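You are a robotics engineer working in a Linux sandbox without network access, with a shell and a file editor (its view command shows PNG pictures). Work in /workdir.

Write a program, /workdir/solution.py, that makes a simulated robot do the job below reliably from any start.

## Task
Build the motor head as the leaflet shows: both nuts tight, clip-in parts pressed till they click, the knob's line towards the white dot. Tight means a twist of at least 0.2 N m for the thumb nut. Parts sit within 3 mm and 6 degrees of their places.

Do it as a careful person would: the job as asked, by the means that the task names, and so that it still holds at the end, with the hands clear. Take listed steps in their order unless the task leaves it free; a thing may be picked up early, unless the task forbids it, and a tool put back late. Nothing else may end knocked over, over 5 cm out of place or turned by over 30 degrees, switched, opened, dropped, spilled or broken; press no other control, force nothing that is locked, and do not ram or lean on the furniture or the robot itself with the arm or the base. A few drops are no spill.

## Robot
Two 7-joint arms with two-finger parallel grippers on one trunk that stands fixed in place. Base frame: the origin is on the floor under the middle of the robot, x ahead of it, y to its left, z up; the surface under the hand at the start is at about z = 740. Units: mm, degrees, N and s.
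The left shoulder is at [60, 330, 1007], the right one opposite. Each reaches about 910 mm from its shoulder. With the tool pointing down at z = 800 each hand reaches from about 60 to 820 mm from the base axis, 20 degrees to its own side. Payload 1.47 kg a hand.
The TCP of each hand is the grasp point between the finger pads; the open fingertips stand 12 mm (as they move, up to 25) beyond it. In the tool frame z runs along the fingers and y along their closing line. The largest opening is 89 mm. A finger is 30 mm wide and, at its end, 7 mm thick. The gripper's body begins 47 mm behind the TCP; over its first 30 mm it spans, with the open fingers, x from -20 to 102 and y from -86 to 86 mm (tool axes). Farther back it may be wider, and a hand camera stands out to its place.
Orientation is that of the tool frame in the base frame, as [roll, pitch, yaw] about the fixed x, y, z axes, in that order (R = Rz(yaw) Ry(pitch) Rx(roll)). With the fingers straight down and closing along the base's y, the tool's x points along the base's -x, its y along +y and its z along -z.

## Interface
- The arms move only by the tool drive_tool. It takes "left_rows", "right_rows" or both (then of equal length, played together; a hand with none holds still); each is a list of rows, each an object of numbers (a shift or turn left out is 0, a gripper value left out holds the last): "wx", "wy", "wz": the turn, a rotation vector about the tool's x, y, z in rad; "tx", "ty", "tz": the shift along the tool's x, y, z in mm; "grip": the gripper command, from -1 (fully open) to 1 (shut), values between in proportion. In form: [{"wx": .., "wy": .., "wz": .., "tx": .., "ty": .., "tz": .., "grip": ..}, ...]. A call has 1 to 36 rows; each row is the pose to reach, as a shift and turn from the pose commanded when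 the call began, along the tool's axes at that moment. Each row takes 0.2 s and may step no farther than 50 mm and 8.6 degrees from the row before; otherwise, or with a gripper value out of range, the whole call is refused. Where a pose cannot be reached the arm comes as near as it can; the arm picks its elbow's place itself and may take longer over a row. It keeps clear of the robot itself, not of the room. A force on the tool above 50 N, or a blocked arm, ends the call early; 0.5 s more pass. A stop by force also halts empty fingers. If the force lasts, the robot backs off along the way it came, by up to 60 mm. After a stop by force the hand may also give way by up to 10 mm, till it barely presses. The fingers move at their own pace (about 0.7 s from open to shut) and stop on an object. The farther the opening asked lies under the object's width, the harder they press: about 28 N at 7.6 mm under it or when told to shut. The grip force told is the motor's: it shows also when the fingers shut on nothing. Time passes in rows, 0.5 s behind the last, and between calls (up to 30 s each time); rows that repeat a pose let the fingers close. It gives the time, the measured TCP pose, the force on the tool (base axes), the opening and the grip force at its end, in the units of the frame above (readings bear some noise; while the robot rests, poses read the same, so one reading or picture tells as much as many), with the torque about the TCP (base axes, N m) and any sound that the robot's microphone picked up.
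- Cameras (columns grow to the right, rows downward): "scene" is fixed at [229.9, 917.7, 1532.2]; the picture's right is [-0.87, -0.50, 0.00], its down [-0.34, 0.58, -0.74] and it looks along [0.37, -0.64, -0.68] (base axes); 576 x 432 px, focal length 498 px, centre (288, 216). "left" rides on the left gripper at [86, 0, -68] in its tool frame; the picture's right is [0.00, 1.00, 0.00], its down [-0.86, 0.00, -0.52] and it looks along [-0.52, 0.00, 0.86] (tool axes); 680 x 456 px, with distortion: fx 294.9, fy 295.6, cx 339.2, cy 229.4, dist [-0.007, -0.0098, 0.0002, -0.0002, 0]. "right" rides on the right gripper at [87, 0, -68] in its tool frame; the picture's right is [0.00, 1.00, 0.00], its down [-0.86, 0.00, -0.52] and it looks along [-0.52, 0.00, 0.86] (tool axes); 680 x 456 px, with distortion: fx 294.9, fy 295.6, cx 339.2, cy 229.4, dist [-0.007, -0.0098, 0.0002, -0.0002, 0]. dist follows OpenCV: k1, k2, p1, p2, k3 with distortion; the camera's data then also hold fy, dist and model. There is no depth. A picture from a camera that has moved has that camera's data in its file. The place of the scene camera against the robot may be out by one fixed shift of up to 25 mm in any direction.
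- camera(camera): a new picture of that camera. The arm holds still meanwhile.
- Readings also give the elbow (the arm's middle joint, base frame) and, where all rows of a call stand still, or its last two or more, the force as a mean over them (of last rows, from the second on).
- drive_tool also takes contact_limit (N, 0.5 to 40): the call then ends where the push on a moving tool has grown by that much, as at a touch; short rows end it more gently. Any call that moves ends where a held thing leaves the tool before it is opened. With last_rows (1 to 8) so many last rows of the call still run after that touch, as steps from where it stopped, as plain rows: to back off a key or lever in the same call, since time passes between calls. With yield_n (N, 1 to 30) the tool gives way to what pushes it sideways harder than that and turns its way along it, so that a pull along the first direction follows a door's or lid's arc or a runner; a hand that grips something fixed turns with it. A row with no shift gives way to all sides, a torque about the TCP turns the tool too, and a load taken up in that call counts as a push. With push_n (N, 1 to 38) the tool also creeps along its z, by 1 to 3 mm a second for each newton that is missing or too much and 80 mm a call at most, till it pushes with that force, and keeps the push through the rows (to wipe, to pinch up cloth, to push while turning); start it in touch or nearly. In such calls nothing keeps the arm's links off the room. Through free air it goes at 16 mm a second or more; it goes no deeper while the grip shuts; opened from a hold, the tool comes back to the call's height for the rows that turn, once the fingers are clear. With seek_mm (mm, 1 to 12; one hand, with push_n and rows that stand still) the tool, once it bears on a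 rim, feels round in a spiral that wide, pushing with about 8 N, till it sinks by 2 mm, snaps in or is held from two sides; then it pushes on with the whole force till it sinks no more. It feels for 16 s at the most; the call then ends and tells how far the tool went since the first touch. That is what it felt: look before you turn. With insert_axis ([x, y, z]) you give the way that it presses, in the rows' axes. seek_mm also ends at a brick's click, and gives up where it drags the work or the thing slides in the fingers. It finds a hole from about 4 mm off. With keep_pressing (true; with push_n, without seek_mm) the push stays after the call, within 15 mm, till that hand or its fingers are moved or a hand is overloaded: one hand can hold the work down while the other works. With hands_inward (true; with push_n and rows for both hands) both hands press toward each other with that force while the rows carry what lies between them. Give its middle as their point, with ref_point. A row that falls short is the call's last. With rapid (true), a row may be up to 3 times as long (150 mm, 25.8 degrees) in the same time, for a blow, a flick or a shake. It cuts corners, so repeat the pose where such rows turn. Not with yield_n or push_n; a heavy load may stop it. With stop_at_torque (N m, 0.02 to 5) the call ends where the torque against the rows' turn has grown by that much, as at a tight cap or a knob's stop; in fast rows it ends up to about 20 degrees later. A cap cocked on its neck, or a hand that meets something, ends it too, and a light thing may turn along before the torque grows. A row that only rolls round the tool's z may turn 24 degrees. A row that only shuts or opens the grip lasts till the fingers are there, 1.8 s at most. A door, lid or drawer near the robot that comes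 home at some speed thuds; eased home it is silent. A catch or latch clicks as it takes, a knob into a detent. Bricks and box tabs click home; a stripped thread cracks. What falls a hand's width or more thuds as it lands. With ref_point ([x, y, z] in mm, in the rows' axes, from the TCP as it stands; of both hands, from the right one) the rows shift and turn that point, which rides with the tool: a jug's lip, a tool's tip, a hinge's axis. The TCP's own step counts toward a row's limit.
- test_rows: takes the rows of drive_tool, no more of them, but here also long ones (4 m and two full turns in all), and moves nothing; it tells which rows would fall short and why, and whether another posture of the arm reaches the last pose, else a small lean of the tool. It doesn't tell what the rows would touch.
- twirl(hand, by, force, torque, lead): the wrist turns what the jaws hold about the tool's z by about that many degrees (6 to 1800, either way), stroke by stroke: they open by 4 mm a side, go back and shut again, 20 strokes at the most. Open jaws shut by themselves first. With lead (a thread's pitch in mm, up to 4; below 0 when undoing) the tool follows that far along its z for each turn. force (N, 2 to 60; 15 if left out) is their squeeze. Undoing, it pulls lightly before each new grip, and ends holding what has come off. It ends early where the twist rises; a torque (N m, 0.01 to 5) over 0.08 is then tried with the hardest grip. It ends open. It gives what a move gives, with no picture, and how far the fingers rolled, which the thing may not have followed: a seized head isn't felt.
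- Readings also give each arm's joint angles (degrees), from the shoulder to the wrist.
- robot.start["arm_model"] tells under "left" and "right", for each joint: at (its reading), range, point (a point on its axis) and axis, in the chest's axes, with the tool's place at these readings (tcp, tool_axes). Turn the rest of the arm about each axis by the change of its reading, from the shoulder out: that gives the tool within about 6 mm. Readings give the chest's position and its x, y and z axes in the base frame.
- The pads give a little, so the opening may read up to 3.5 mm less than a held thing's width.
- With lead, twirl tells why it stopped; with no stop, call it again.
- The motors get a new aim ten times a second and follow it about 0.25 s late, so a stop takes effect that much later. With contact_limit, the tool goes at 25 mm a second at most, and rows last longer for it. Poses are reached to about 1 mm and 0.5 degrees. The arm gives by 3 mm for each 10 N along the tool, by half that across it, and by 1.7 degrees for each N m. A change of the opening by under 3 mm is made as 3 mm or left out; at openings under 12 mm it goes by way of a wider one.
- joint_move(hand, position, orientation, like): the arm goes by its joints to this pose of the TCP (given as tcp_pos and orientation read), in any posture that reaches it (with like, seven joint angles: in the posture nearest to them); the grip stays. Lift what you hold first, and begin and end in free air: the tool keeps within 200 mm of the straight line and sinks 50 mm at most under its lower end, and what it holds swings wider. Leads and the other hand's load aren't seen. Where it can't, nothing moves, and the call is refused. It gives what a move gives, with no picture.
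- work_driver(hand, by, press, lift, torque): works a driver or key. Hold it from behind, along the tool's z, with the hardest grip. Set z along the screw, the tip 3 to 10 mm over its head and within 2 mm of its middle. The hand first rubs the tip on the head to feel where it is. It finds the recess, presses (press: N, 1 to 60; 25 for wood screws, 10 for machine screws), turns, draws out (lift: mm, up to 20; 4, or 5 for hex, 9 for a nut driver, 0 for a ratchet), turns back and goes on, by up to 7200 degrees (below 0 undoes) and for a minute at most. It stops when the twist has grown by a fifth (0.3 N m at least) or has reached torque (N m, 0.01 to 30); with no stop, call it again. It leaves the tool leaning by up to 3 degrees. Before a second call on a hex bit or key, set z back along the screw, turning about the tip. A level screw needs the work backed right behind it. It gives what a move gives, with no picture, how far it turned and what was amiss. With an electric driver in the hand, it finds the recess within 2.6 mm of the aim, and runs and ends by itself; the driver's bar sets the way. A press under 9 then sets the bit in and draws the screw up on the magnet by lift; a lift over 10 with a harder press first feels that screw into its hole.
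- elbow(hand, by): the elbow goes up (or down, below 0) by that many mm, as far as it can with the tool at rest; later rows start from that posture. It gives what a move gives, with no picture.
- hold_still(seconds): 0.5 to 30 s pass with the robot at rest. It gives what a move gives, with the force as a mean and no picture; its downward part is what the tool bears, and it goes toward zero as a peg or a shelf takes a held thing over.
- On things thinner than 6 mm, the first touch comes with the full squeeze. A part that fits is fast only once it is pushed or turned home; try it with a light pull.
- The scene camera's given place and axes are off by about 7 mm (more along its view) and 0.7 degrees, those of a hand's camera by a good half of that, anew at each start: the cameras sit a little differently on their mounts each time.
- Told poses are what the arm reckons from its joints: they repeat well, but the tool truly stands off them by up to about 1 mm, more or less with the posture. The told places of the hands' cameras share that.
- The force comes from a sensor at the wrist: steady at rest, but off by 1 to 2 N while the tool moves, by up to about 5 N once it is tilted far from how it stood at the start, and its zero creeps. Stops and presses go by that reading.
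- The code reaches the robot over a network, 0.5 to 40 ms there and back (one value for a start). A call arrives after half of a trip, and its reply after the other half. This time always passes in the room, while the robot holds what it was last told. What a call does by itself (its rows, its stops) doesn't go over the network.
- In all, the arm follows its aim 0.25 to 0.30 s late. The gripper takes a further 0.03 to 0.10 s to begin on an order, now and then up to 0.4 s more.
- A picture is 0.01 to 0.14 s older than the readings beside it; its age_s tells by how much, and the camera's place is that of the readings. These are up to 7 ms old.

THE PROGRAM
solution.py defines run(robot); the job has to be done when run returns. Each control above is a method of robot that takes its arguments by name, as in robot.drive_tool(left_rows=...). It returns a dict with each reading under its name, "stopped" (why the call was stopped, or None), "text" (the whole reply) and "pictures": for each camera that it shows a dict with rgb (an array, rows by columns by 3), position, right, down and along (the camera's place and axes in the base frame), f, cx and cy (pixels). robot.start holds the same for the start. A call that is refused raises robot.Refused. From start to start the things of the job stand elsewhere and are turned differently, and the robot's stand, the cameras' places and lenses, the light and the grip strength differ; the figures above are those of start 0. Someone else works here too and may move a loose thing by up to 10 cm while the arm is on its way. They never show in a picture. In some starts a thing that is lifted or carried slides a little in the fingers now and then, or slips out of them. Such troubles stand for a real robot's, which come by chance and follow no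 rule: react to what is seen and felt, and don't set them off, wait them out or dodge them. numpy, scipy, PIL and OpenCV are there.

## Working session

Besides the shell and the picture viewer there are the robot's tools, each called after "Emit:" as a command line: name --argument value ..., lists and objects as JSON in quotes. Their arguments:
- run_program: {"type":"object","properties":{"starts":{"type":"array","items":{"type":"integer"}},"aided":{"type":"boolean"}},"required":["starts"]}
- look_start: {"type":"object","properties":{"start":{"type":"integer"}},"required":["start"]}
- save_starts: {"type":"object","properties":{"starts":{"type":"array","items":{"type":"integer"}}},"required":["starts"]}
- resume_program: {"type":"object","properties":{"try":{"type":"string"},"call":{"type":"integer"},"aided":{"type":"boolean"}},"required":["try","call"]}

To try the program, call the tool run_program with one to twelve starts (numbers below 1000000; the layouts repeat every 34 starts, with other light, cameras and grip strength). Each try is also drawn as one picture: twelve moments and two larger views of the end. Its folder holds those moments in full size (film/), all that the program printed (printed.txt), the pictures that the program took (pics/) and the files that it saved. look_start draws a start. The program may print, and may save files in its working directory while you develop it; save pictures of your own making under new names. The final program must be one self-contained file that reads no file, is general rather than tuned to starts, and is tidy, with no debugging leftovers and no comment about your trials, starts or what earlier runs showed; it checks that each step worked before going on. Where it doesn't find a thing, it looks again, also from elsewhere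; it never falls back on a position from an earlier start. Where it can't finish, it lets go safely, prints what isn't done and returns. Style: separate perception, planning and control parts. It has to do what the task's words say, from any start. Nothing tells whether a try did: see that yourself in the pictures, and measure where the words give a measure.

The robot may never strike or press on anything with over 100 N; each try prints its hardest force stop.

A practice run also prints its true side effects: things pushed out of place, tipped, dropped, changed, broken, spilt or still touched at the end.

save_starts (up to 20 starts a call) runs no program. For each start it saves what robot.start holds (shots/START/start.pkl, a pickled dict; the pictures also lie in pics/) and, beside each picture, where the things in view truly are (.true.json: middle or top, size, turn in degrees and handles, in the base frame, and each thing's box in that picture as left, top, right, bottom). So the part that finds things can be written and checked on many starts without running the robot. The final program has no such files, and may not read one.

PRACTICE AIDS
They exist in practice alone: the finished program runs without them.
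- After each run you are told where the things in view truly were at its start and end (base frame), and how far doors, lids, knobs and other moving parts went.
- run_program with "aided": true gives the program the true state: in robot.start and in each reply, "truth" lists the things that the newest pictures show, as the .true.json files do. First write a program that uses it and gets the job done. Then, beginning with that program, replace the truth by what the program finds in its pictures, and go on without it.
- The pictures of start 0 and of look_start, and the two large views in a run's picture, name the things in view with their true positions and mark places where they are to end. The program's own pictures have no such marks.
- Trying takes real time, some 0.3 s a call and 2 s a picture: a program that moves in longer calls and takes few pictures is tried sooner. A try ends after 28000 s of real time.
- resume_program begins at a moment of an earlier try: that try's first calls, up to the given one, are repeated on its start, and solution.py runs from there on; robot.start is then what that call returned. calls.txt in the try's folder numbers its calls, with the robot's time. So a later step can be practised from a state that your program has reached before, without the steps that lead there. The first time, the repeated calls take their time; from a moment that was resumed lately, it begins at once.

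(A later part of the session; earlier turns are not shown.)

```bash
cd /workdir && grep -v '^  #' runs/021_start38/log.txt | sed 's/  */ /g; s/ i[0-9]*_.*//; s/\[ /[/g; s/0\.\([0-9]\)[0-9]/.\1/g' | grep -v '^ find\|^ track [^d]' | cut -c1-150
```

```text
STEP 0 cord post call 30 sim 39 cpu 19
TRANSFER cord post [58.9 52.9 749.44] lean 80 left cost8 tilt 50>30 w25 gap0.0 seat
 hand cord post q4.4 s.8 d[.7 -0.2 -.2] r[-.0 1.1 .0]; q3.0 s.4 d[4.21 -.1 1.02] r[-.0 -2.8 .0];
 hand cord post q4.5 s.8 d[1.31 .1 -0.8 ] r[-0. 1.05 0. ]; q4.6 s.8 d[0.9 .1 -.3] r[.0 .6 -.0];
 track deck q3.8 s.8 d[.7 0.1 0. ] r[0. 0. -.0]
 hand cord post q4.8 s.8 d[.6 -.2 -.3] r[-.0 .9 .0]; q4.5 s.7 d[1.13 -.2 -.3] r[-.0 -4.36 .0];
 track deck q4.1 s.7 d[.4 .5 0. ] r[0. 0. .1]
 peck cord post 0 0 11.43 0.0 [-.0 -0.7 ]
 peck cord post 1.2 0.0 1.7 0.0 [-.8 -0.2 ]
 peck cord post 0.6 1.04 1.8 0.0 [-.3 -0.9 ]
 peck cord post -0.6 1.04 11.93 0.0 [.7 -1. ]
 peck cord post -1.2 0.0 12.23 0.0 [1.37 -0.1 ]
 peck cord post -0.6 -1.04 12.43 0.0 [.8 0.5 ]
 peck cord post 0.6 -1.04 12.23 0.0 [-.3 0.8 ]
 peck cord post 2.4 0.0 11.13 0.0 [-1.43 -0.4 ]
 peck cord post 1.94 1.41 1.73 0.0 [-1.03 -1.2 ]
 pushed cord post 1.53
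 press cord post 3 1.58 0
 press cord post 10 1.58 0
 press cord post 22 .2 1
 after cord post q5.0 s.8 d[-.1 -.7 1.47] r[1.07 -.2 -.0]
STEP 1 cord post call 88 sim 152 cpu 22
 plan cord post 33.91
TRANSFER cord post [647.93 542.68 749.44] lean 80 left cost16 tilt 29>25 w25 gap0.0 table [622.16 520. 745.54]
 hand cord post q5.0 s.6 d[.9 -.0 -1.26] r[.0 .9 .1]; q5.3 s.7 d[1.38 -.0 -1.24] r[.0 3.63 .1];
TRANSFER cord post [599.67 519.91 750. ] lean 80 left cost7 tilt 20>60 w25 gap0.0 seat
 hand cord post q2.2 s.4 d[-0.2 -.2 .4] r[-.0 .9 -.0]; q3.2 s.6 d[3.14 -.1 1.6 ] r[-.0 8.55 -.0];
 hand cord post q4.3 s.4 d[1.86 .0 -1.21] r[0. -1.43 .0]; q4.8 s.5 d[-2.89 .3 2.81] r[.0 -6.91 .0];
 track deck q3.6 s.8 d[-1.3 -1.12 0. ] r[0. 0. -.1]
 hand cord post q3.9 s.3 d[1.41 -.0 -.2] r[-0. .7 -.0]; q4.5 s.5 d[.2 -.2 .5] r[-0. -4.63 -.0];
 track deck q4.1 s.7 d[-.2 .1 0. ] r[0. 0. .0]
 peck cord post 0 0 1.02 0.0 [0.2 -.4]
 pushed cord post .8
 press cord post 3 1.48 0
 press cord post 10 1.48 0
 press cord post 22 .1 1
 after cord post q4.8 s.7 d[.5 .5 .4] r[0.8 -1.01 .0]
STEP 2 speed board call 142 sim 242 cpu 27
 plan speed board 3.2
TRANSFER speed board [579.77 -17.03 748. ] lean 90 left cost3 tilt 0>0 w68 gap0.0 table [764.25 441. 748. ]
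 hand speed board q4.9 s.6 d[.0 -.2 -.1] r[.0 1.28 -.1]; q5.0 s.7 d[.2 -.2 -.3] r[.0 1.43 -.1];
TRANSFER speed board [739.93 455.07 748.11] lean 90 left cost16 tilt 60>30 w68 gap0.0 seat
 hand speed board q6.1 s.8 d[.3 .0 -.2] r[-.1 -2.17 .1]; q6.0 s.8 d[0.5 .0 -.4] r[-.1 -2.63 .1];
 hand speed board q4.8 s.7 d[.7 .2 .2] r[-.0 -3.26 .0]; q4.8 s.7 d[1.17 .3 -.0] r[-.0 -3.58 0. ];
 track deck q3.3 s.8 d[.7 .5 0. ] r[0. 0. 0.1]
 hand speed board q4.5 s.7 d[.7 .2 .1] r[-.0 -.9 .0]; q4.5 s.7 d[1.02 .2 -.2] r[-.0 -1.25 .0];
 track deck q4.6 s.7 d[-.0 .1 0. ] r[0. 0. -.0]
 peck speed board 0 0 2.12 0.0 [.2 .0]
 pushed speed board 1.42
 press speed board 3 1.58 0
 press speed board 10 .2 1
 after speed board q3.5 s.6 d[.4 -.1 -1. ] r[.1 -.8 -.9]
STEP 3 capacitor call 195 sim 341 cpu 33
 plan capacitor 26.85
TRANSFER capacitor [503.1 73.71 751. ] lean 90 left cost27 tilt 60>30 w22 gap0.0 seat
 hand capacitor q5.4 s.8 d[.4 -.5 -.1] r[-0. .5 0. ]; q5.3 s.6 d[-1.86 -.2 3.57] r[-.0 6.81 .0];
 hand capacitor q4.0 s.8 d[.6 -.2 -.5] r[.0 .5 -.0]; q4.0 s.8 d[.7 -.2 -.6] r[.0 .3 -.0];
 track deck q4.1 s.8 d[-.5 .1 0. ] r[0. 0. -.0]
 hand capacitor q4.2 s.8 d[.8 -.0 -.4] r[0. .6 -0. ]; q4.2 s.8 d[.7 -.0 -.3] r[-0. .9 0. ];
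 track deck q4.1 s.7 d[-.1 .7 0. ] r[0. 0. -.2]
 peck capacitor 0 0 11.75 0.0 [-0.1 -1.26]
 peck capacitor 1.2 0.0 9.35 0.0 [-0.2 -1.26]
 pushed capacitor 5.15
 press capacitor 3 5.18 0
 press capacitor 10 4.88 0
 press capacitor 22 .3 1
 after capacitor q3.0 s.7 d[.0 -.7 -.3] r[2.23 2.26 -.0]
STEP 4 relay call 238 sim 418 cpu 48
TRANSFER relay [419.39 -157.37 751. ] lean 90 left cost15 tilt 60>30 w22 gap0.0 seat
 hand relay q5.8 s.8 d[-.7 -.1 1.16] r[.0 -1.62 -.0]; q5.0 s.5 d[1.67 -.0 -1.91] r[.0 4.32 -.0];
 hand relay q6.1 s.7 d[-.6 -.3 .1] r[.0 1.17 -.0]; q6.1 s.7 d[-.4 -.3 -0.1 ] r[.0 1.15 -.0];
 track deck q3.7 s.7 d[.6 -1.54 0. ] r[0. 0. .1]
 hand relay q6.3 s.8 d[.2 -.1 -.2] r[0. .8 -.0]; q5.5 s.6 d[0.4 -0.1 -.6] r[.0 -4.31 -.0];
 track deck q3.9 s.6 d[-.3 -.9 0. ] r[0. 0. .0]
 peck relay 0 0 9.4 0.0 [.0 -.1]
 peck relay 1.2 0.0 0.5 0.0 [.2 .8]
 press relay 3 .0 0
 press relay 10 .0 0
 press relay 22 .1 0
 press relay 38 .1 0
 after relay q5.6 s.8 d[1.09 1.04 .4] r[1.9 -.1 -.1]
STEP 5 silencer call 274 sim 479 cpu 50
TRANSFER silencer [489.61 -48.98 773. ] lean 0 left cost4 tilt 15>15 w22 gap0.0 seat
 hand silencer q2.8 s.5 d[.1 .1 .3] r[.0 -0.5 .0]; q2.2 s.3 d[-5.34 -.1 -1.59] r[.0 5.89 -.0];
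 hand silencer q1.8 s.4 d[.3 0.1 -.3] r[.0 .1 -0. ]; q1.4 s.2 d[-4.3 .3 -3.35] r[-.0 14.2 .0];
 track deck q3.5 s.8 d[.4 1.31 0. ] r[0. 0. -0.]
 hand silencer q2.3 s.5 d[.4 .3 -.7] r[.0 -.7 .0]; q1.8 s.4 d[3.9 .4 -.5] r[.0 -12.18 .0];
 track deck q3.7 s.6 d[-0.3 .0 0. ] r[0. 0. -.0]
 peck silencer 0 0 -0.2 0.0 [.3 -.0]
 press silencer 3 .8 0
 press silencer 10 -5.22 0
 after silencer q3.4 s.8 d[-.6 .2 1.06] r[.5 .0 -.2]
STEP 6 silencer call 305 sim 534 cpu 52
TRANSFER silencer [627.43 -239.26 773. ] lean 0 right cost4 tilt 15>15 w22 gap0.0 seat
 hand silencer q0.7 s.2 d[-.5 -.1 -0.2 ] r[0. -1.47 -.0]; q0.6 s.1 d[-.1 -.3 .7] r[-.0 27.06 -.0];
 REFUSED joint_move it found no way there; nothing moved
 hand silencer q1.2 s.3 d[-.3 .6 -.6] r[.0 -1.68 .0]; q1.0 s.2 d[-2.42 -.0 .5] r[-.0 27.53 .0];
 track deck q3.9 s.8 d[.3 -.5 0. ] r[0. 0. -.1]
 hand silencer q2.2 s.4 d[-.8 -.3 -.0] r[-0. -1.55 -.0]; q1.9 s.3 d[-3.32 -.0 -1.04] r[.0 -18.44 -.0];
 track deck q4.1 s.7 d[.2 -.0 0. ] r[0. 0. 0.]
 peck silencer 0 0 15.7 0.0 [-.4 .1]
 peck silencer 1.2 0.0 17.4 0.0 [1.71 .4]
 peck silencer 0.6 1.04 16.8 0.0 [.3 1.17]
 peck silencer -0.6 1.04 15.8 0.0 [-.2 .7]
 peck silencer -1.2 0.0 -0.2 0.0 [-1.29 .1]
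 press silencer 3 .9 0
 press silencer 10 -5.61 0
 after silencer q3.5 s.9 d[-1.01 .2 -.6] r[.8 -.0 -.0]
STEP 7 exhaust filter call 350 sim 609 cpu 54
TRANSFER exhaust filter [521.45 -118.88 770. ] lean 0 left cost6 tilt 0>0 w20 gap0.2 seat
 hand exhaust filter q6.1 s.8 d[.0 -0.1 -.2] r[-.1 .5 -.0]; q5.8 s.7 d[-.4 -.0 -1.6 ] r[-.0 6.63 0. ];
 hand exhaust filter q5.4 s.9 d[.1 -.1 -.4] r[-.1 -.6 .0]; q5.0 s.7 d[2.4 -.1 -1.35] r[-.0 -3.7 .0];
 track deck q3.8 s.8 d[-.7 .0 0. ] r[0. 0. .1]
 hand exhaust filter q5.3 s.8 d[.8 -.4 -.8] r[-.0 -.4 .0]; q5.2 s.8 d[1.31 -.3 -1.3 ] r[0. -.4 -.0];
 track deck q3.8 s.5 d[-.0 -.1 0. ] r[0. 0. .1]
 peck exhaust filter 0 0 16.1 .2 [-.3 -.1]
 peck exhaust filter 1.2 0.0 14.3 .2 [-.5 .5]
 pushed exhaust filter 9.7
 press exhaust filter 3 9.68 0
 press exhaust filter 10 8.78 0
 after exhaust filter q5.0 s.8 d[.7 1.96 3.4 ] r[-.8 1.64 -.1]
STEP 8 gasket call 388 sim 672 cpu 56
 plan gasket 28.6
TRANSFER gasket [798.71 -129.1 745. ] lean 0 right cost7 tilt 15>15 w21 gap0.0 table [545. 40. 740.]
 hand gasket q5.8 s.6 d[-1.75 -0.2 -2.52] r[.0 -.6 .0]; q6.0 s.6 d[-1.7 -0.1 -2.88] r[-.0 -2.11 -.0];
TRANSFER gasket [545.04 4.1 745.26] lean 0 left cost13 tilt 0>0 w21 gap2.9 seat
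 hand gasket q5.6 s.6 d[2.65 .0 -1.39] r[-0.1 .1 -0. ]; q5.8 s.7 d[3.32 .1 -1.38] r[.0 -.8 0. ];
 hand gasket q5.4 s.5 d[2.15 .1 -.9] r[-.1 -.0 -0. ]; q5.5 s.6 d[3.26 .2 -1.31] r[-0. -.4 -0. ];
 track deck q4.1 s.7 d[-0.2 .6 0. ] r[0. 0. -.3]
 hand gasket q5.7 s.5 d[2.12 -.0 -1.01] r[-.2 -.9 -0. ]; q5.8 s.5 d[3.02 -.0 -1.69] r[-.0 -.4 -0. ];
 track deck q4.4 s.6 d[.2 -.2 0. ] r[0. 0. -.0]
 peck gasket 0 0 4.21 2.91 [.2 -.5]
 pushed gasket 3.71
STEP 9 motor call 436 sim 758 cpu 62
TRANSFER motor [70.3 25.45 796.5 ] lean 0 left cost4 tilt 15>15 w60 gap0.0 seat
 hand motor q2.7 s.4 d[-0. .0 -1.23] r[-.1 -1.11 .1]; q2.3 s.3 d[3.5 .1 1.56] r[.1 1.98 .0];
 REFUSED joint_move it found no way there; nothing moved
 REFUSED joint_move it found no way there; nothing moved
 hand motor q2.5 s.4 d[-.9 -.2 -1.44] r[-.1 -1.43 -0. ]; q2.1 s.2 d[2.22 0. 6.16] r[.0 2.53 -.0];
 track deck q2.5 s.6 d[-.1 -.0 0. ] r[0. 0. .0]
 hand motor q2.7 s.5 d[-0.6 -.2 -1.33] r[-.0 -1.14 -.0]; q2.1 s.2 d[4.1 .0 1.9 ] r[.2 .6 -.1];
 track deck q3.1 s.5 d[.3 -0.5 0. ] r[0. 0. .0]
 peck motor 0 0 8.2 0.0 [-.6 .7]
 pushed motor 8.1
 press motor 3 3.28 0
 press motor 10 2.88 0
 after motor q2.9 s.6 d[.0 -.0 3.61] r[-.1 -.1 -1.24]
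STEP 10 motor mount call 471 sim 815 cpu 63
TRANSFER motor mount [549.16 -229.25 747.5 ] lean 0 left cost5 tilt 15>15 w42 gap0.0 seat
 hand motor mount q4.5 s.4 d[-1.27 .0 .9] r[-0. -0.9 -0. ]; q4.7 s.4 d[-2.47 .0 2.05] r[0. -1.64 0. ];
 hand motor mount q4.5 s.3 d[-1.57 -.1 1.07] r[-0. -0.1 -0. ]; q4.6 s.3 d[-2.92 -.2 2. ] r[-0. -1.2 -0. ];
 track deck q3.1 s.7 d[-.8 .8 0. ] r[0. 0. -.3]
 hand motor mount q4.6 s.4 d[-.7 -.1 1.11] r[-.0 -.3 -0. ]; q4.5 s.4 d[-.2 -.1 .5] r[-.0 .9 -.0];
 track deck q3.2 s.7 d[-.1 .3 0. ] r[0. 0. 0.]
 peck motor mount 0 0 14.2 0.0 [.7 -.6]
 peck motor mount 1.2 0.0 13.1 0.0 [.5 -.9]
 peck motor mount 0.6 1.04 10.8 0.0 [1.13 -.4]
 pushed motor mount 10.0
 press motor mount 3 1.8 0
 press motor mount 10 2.78 0
 press motor mount 3 14.98 0
 press motor mount 10 13.38 0
 after motor mount q3.1 s.4 d[-.7 .6 .9] r[1.61 -.2 0. ]
STEP 11 cover call 516 sim 882 cpu 68
TRANSFER cover [633.18 714.45 814.25] lean 0 left cost1 tilt 15>15 w52 gap0.0 seat
 hand cover q4.5 s.8 d[.0 -.2 .0] r[.0 .3 -.1]; q1.9 s.1 d[1.17 -.0 -.1] r[.0 -19.08 -.1];
 hand cover q4.1 s.8 d[-.1 .3 .3] r[-.0 .2 -.2]; q4.1 s.8 d[-.1 .3 .3] r[-.0 .2 -.2];
 hand cover q4.0 s.8 d[.1 -.5 -.1] r[.0 .0 .1]; q4.0 s.8 d[.1 -.5 -.1] r[.0 .0 .1];
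 peck cover 0 0 7.44 0.0 [.3 .3]
 pushed cover -.4
 after cover q4.2 s.9 d[.3 .4 -.1] r[.1 -.0 -.1]
STEP 12 thumb nut call 542 sim 920 cpu 69
TRANSFER thumb nut [417.99 115.64 749. ] lean 0 left cost0 tilt 0>0 w27 gap0.0 seat
 hand thumb nut q4.3 s.7 d[0.2 .1 -.8] r[-.0 -2.15 -0. ]; q4.5 s.8 d[1.45 .0 -1.89] r[-.0 1.75 -0. ];
 hand thumb nut q4.3 s.7 d[-.1 -0.2 -.5] r[-.0 -1.47 -0. ]; q4.3 s.7 d[.9 -.2 -1.54] r[-.0 1.42 -0. ];
 hand thumb nut q4.3 s.7 d[-.1 -.1 -.5] r[-.0 -1.68 -0. ]; q4.4 s.8 d[.9 -0.1 -1.5 ] r[-.0 1.27 0. ];
 peck thumb nut 0 0 5.9 0.0 [.0 -.2]
 pushed thumb nut 5.9
 after thumb nut q6.1 s.9 d[.9 -1.56 1.91] r[1.58 .0 -.0]
STEP 13 thumb nut call 570 sim 1107 cpu 72
 plan thumb nut 9.32
TRANSFER thumb nut [623.92 -127.96 749. ] lean 0 right cost0 tilt 0>0 w27 gap0.0 table [530. 25. 740.]
 hand thumb nut q3.4 s.7 d[0.5 .0 -.4] r[-.0 .9 0. ]; q3.4 s.7 d[.7 .0 -.6] r[-.0 1.57 0. ];
TRANSFER thumb nut [529.74 24.82 749.4 ] lean 0 left cost0 tilt 0>0 w27 gap0.0 seat
 hand thumb nut q5.0 s.8 d[-.1 -.3 .0] r[.0 -2.03 0. ]; q5.1 s.8 d[.4 -.3 -.3] r[-.0 .8 -0. ];
 hand thumb nut q2.3 s.7 d[.6 -.3 -.6] r[.0 .5 -0. ]; q2.4 s.7 d[-1.12 -.4 .8] r[.0 -3.61 0. ];
 hand thumb nut q2.2 s.7 d[.6 -.3 -.1] r[0. .4 0. ]; q0.8 s.2 d[-.0 -.1 -1.02] r[.0 11.14 -0. ];
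 peck thumb nut 0 0 6.5 0.0 [.0 -.4]
 pushed thumb nut 6.5
 after thumb nut q5.4 s.9 d[1.86 .4 1.79] r[.8 -.3 -0. ]
STEP 14 pilot lens call 621 sim 1341 cpu 77
 plan pilot lens 32.47
TRANSFER pilot lens [381.24 295.25 747. ] lean 90 left cost32 tilt 0>90 w14 gap2.9 seat
 hand pilot lens q4.5 s.5 d[1.31 .4 -1.35] r[-0. 1.39 -.0]; q4.4 s.4 d[1.36 0.3 -1.06] r[-0. 8.12 -0. ];
 REFUSED joint_move it found no way there; nothing moved
 REFUSED joint_move it found no way there; nothing moved
 hand pilot lens q4.1 s.4 d[.1 .0 -.2] r[0. 1.07 0. ]; q3.8 s.3 d[.4 -.0 -.8] r[-0. -1.72 .0];
 hand pilot lens q4.1 s.5 d[.6 .1 -.6] r[-0. .6 -.0]; q4.1 s.5 d[2.88 .1 -2.3 ] r[-0. 1.06 -.0];
 peck pilot lens 0 0 2.67 2.9 [.0 .1]
 press pilot lens 3 1.88 0
 press pilot lens 10 1.88 0
 press pilot lens 22 .5 1
 after pilot lens q5.5 s.6 d[1.25 .1 2.18] r[1.01 -.1 0. ]
STEP 15 rocker call 666 sim 1406 cpu 80
TRANSFER rocker [39.8 239.08 752.5 ] lean 0 left cost10 tilt 0>0 w26 gap7.1 seat
 hand rocker q3.6 s.6 d[-0.9 -.2 .8] r[-.0 -.9 -.0]; q3.6 s.6 d[-.0 -.2 .0] r[-.0 -.8 -.0];
 REFUSED joint_move it found no way there; nothing moved
 hand rocker q3.3 s.5 d[-.0 -.2 0.1 ] r[.0 2.58 -.0]; q3.3 s.5 d[-.6 -.1 1.02] r[.0 -8.78 -.0];
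 hand rocker q3.1 s.5 d[-.9 -.0 .5] r[.0 1.35 -.0]; q2.8 s.4 d[-1.31 -0. 1.32] r[.0 -5.87 -0. ];
 peck rocker 0 0 16.1 7.12 [0. -.1]
 peck rocker 1.2 0.0 6.7 7.12 [-0.6 -.4]
 press rocker 3 3.78 0
 press rocker 10 3.78 0
 press rocker 22 3.78 0
 press rocker 38 2.58 1
 after rocker q3.8 s.7 d[-1.32 -0.5 -1.01] r[1.4 -.4 .8]
STEP 16 knob call 709 sim 1474 cpu 82
TRANSFER knob [469.32 704.08 748.9 ] lean 0 left cost2 tilt 0>0 w30 gap0.0 seat
 hand knob q1.5 s.5 d[.5 -.2 -.9] r[-0. 2.42 .4]; q1.5 s.5 d[0.5 -.2 -.8] r[-.0 4.02 0.8 ];
 hand knob q3.3 s.7 d[.8 .0 -1.34] r[-.0 .8 .1]; q3.1 s.5 d[-.0 .0 -.4] r[.0 -2.03 -2.33];
 hand knob q3.0 s.6 d[.9 -.2 -1.49] r[-0. 1.06 .3]; q3.1 s.6 d[.6 -.2 -1.4 ] r[-.0 3.06 1.9 ];
 peck knob 0 0 9.1 0.0 [.7 .4]
 peck knob 1.2 0.0 0.5 0.0 [.7 .9]
 press knob 3 .6 0
 press knob 10 .6 0
 press knob 22 .6 0
 press knob 38 -.5 1
 after knob q4.3 s.7 d[1.66 2.17 -1.98] r[-.0 .2 .6]
STEP 17 air filter pad call 745 sim 1530 cpu 85
TRANSFER air filter pad [50.7 496.47 747.5 ] lean 0 left cost16 tilt 0>0 w41 gap8.2 seat
 hand air filter pad q4.6 s.4 d[.2 -.0 -.6] r[-0. .9 -0. ]; q4.6 s.4 d[.2 -.0 -.6] r[-0. .9 -0. ];
 hand air filter pad q5.4 s.5 d[-0.1 -.1 -.3] r[0. .8 -0. ]; q5.5 s.6 d[1.56 -.1 -2.23] r[.0 2.21 -0. ];
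 hand air filter pad q5.6 s.6 d[.1 -.0 -.3] r[.0 .7 -0. ]; q5.6 s.6 d[.3 -.0 -.5] r[.0 1.2 -0. ];
 peck air filter pad 0 0 9.0 8.2 [.5 1.22]
 press air filter pad 3 -.1 0
 press air filter pad 10 -2.82 0
 after air filter pad q5.0 s.5 d[1.17 -.2 .4] r[-.6 .0 .0]
STEP 18 vent cap call 776 sim 1577 cpu 89
TRANSFER vent cap [427.02 634.7 747.5 ] lean 0 left cost2 tilt 0>0 w59 gap0.0 seat
 hand vent cap q4.8 s.8 d[-1.47 .1 1.51] r[.0 .1 -0. ]; q4.7 s.8 d[-1.41 .1 1.43] r[.0 .3 0. ];
 hand vent cap q5.3 s.7 d[-2.04 .2 1.74] r[0. -1.51 0. ]; q5.6 s.7 d[-1.9 .1 1.1 ] r[.0 0.4 0. ];
 hand vent cap q5.4 s.7 d[-1.79 .2 1.52] r[-.0 -1.38 -0. ]; q5.7 s.8 d[-1.64 .2 0.9 ] r[.0 .3 0. ];
 peck vent cap 0 0 2.0 0.0 [.4 .0]
 pushed vent cap 1.7
 press vent cap 3 -.1 0
 press vent cap 10 -.1 0
 press vent cap 22 -1.22 1
 after vent cap q2.4 s.2 d[.2 1.45 -3.09] r[-3.67 1.34 -.2]
STEP 19 handle call 809 sim 1628 cpu 92
TRANSFER handle [438.27 -44.9 771.75] lean 0 left cost0 tilt 0>0 w26 gap0.0 seat
 hand handle q5.5 s.7 d[0.1 -.6 -1.2 ] r[-.0 -.3 -.0]; q5.4 s.7 d[-.9 -.4 1.71] r[-.0 3.1 -.1];
 hand handle q5.5 s.8 d[.1 -.3 -1.02] r[-.0 -.1 -.0]; q5.5 s.8 d[.1 -.3 -1.08] r[-.0 -.1 -.0];
 hand handle q5.5 s.8 d[.2 -.1 -1.51] r[-.0 -.0 .0]; q5.2 s.7 d[-.9 -.1 1.88] r[-.0 4.62 .0];
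 peck handle 0 0 8.5 0.0 [.7 -.4]
 peck handle 1.2 0.0 8.5 0.0 [.7 -1.82]
 peck handle 0.6 1.04 8.4 0.0 [1.55 -.5]
 peck handle -0.6 1.04 8.3 0.0 [1.95 .5]
 peck handle -1.2 0.0 8.4 0.0 [.1 .9]
 peck handle -0.6 -1.04 8.5 0.0 [-.2 .2]
 peck handle 0.6 -1.04 8.4 0.0 [-1.05 -.8]
 peck handle 2.4 0.0 8.4 0.0 [.3 -2.42]
 peck handle 1.94 1.41 8.3 0.0 [2.15 -2.02]
 peck handle .7 2.28 8.4 0.0 [1.85 -.9]
 peck handle -.7 2.28 8.4 0.0 [2.35 .9]
 peck handle -1.94 1.41 8.1 0.0 [1.05 2.58]
 peck handle -2.4 0.0 8.3 0.0 [.1 2.08]
 peck handle -1.94 -1.41 8.3 0.0 [-1.45 1.28]
 peck handle -.7 -2.28 8.3 0.0 [-2.05 -.2]
 peck handle .7 -2.28 8.3 0.0 [-1.45 -.9]
 peck handle 1.94 -1.41 8.3 0.0 [-.3 -2.42]
 peck-failed handle 8.0
 pushed handle 8.2
 press handle 3 1.3 0
 press handle 10 1.4 0
 press handle 22 1.0 0
 press handle 38 1.4 0
 after handle q2.9 s.3 d[.4 .5 -.9] r[0.3 -.3 .5]
END sim 1752 cpu 94
```

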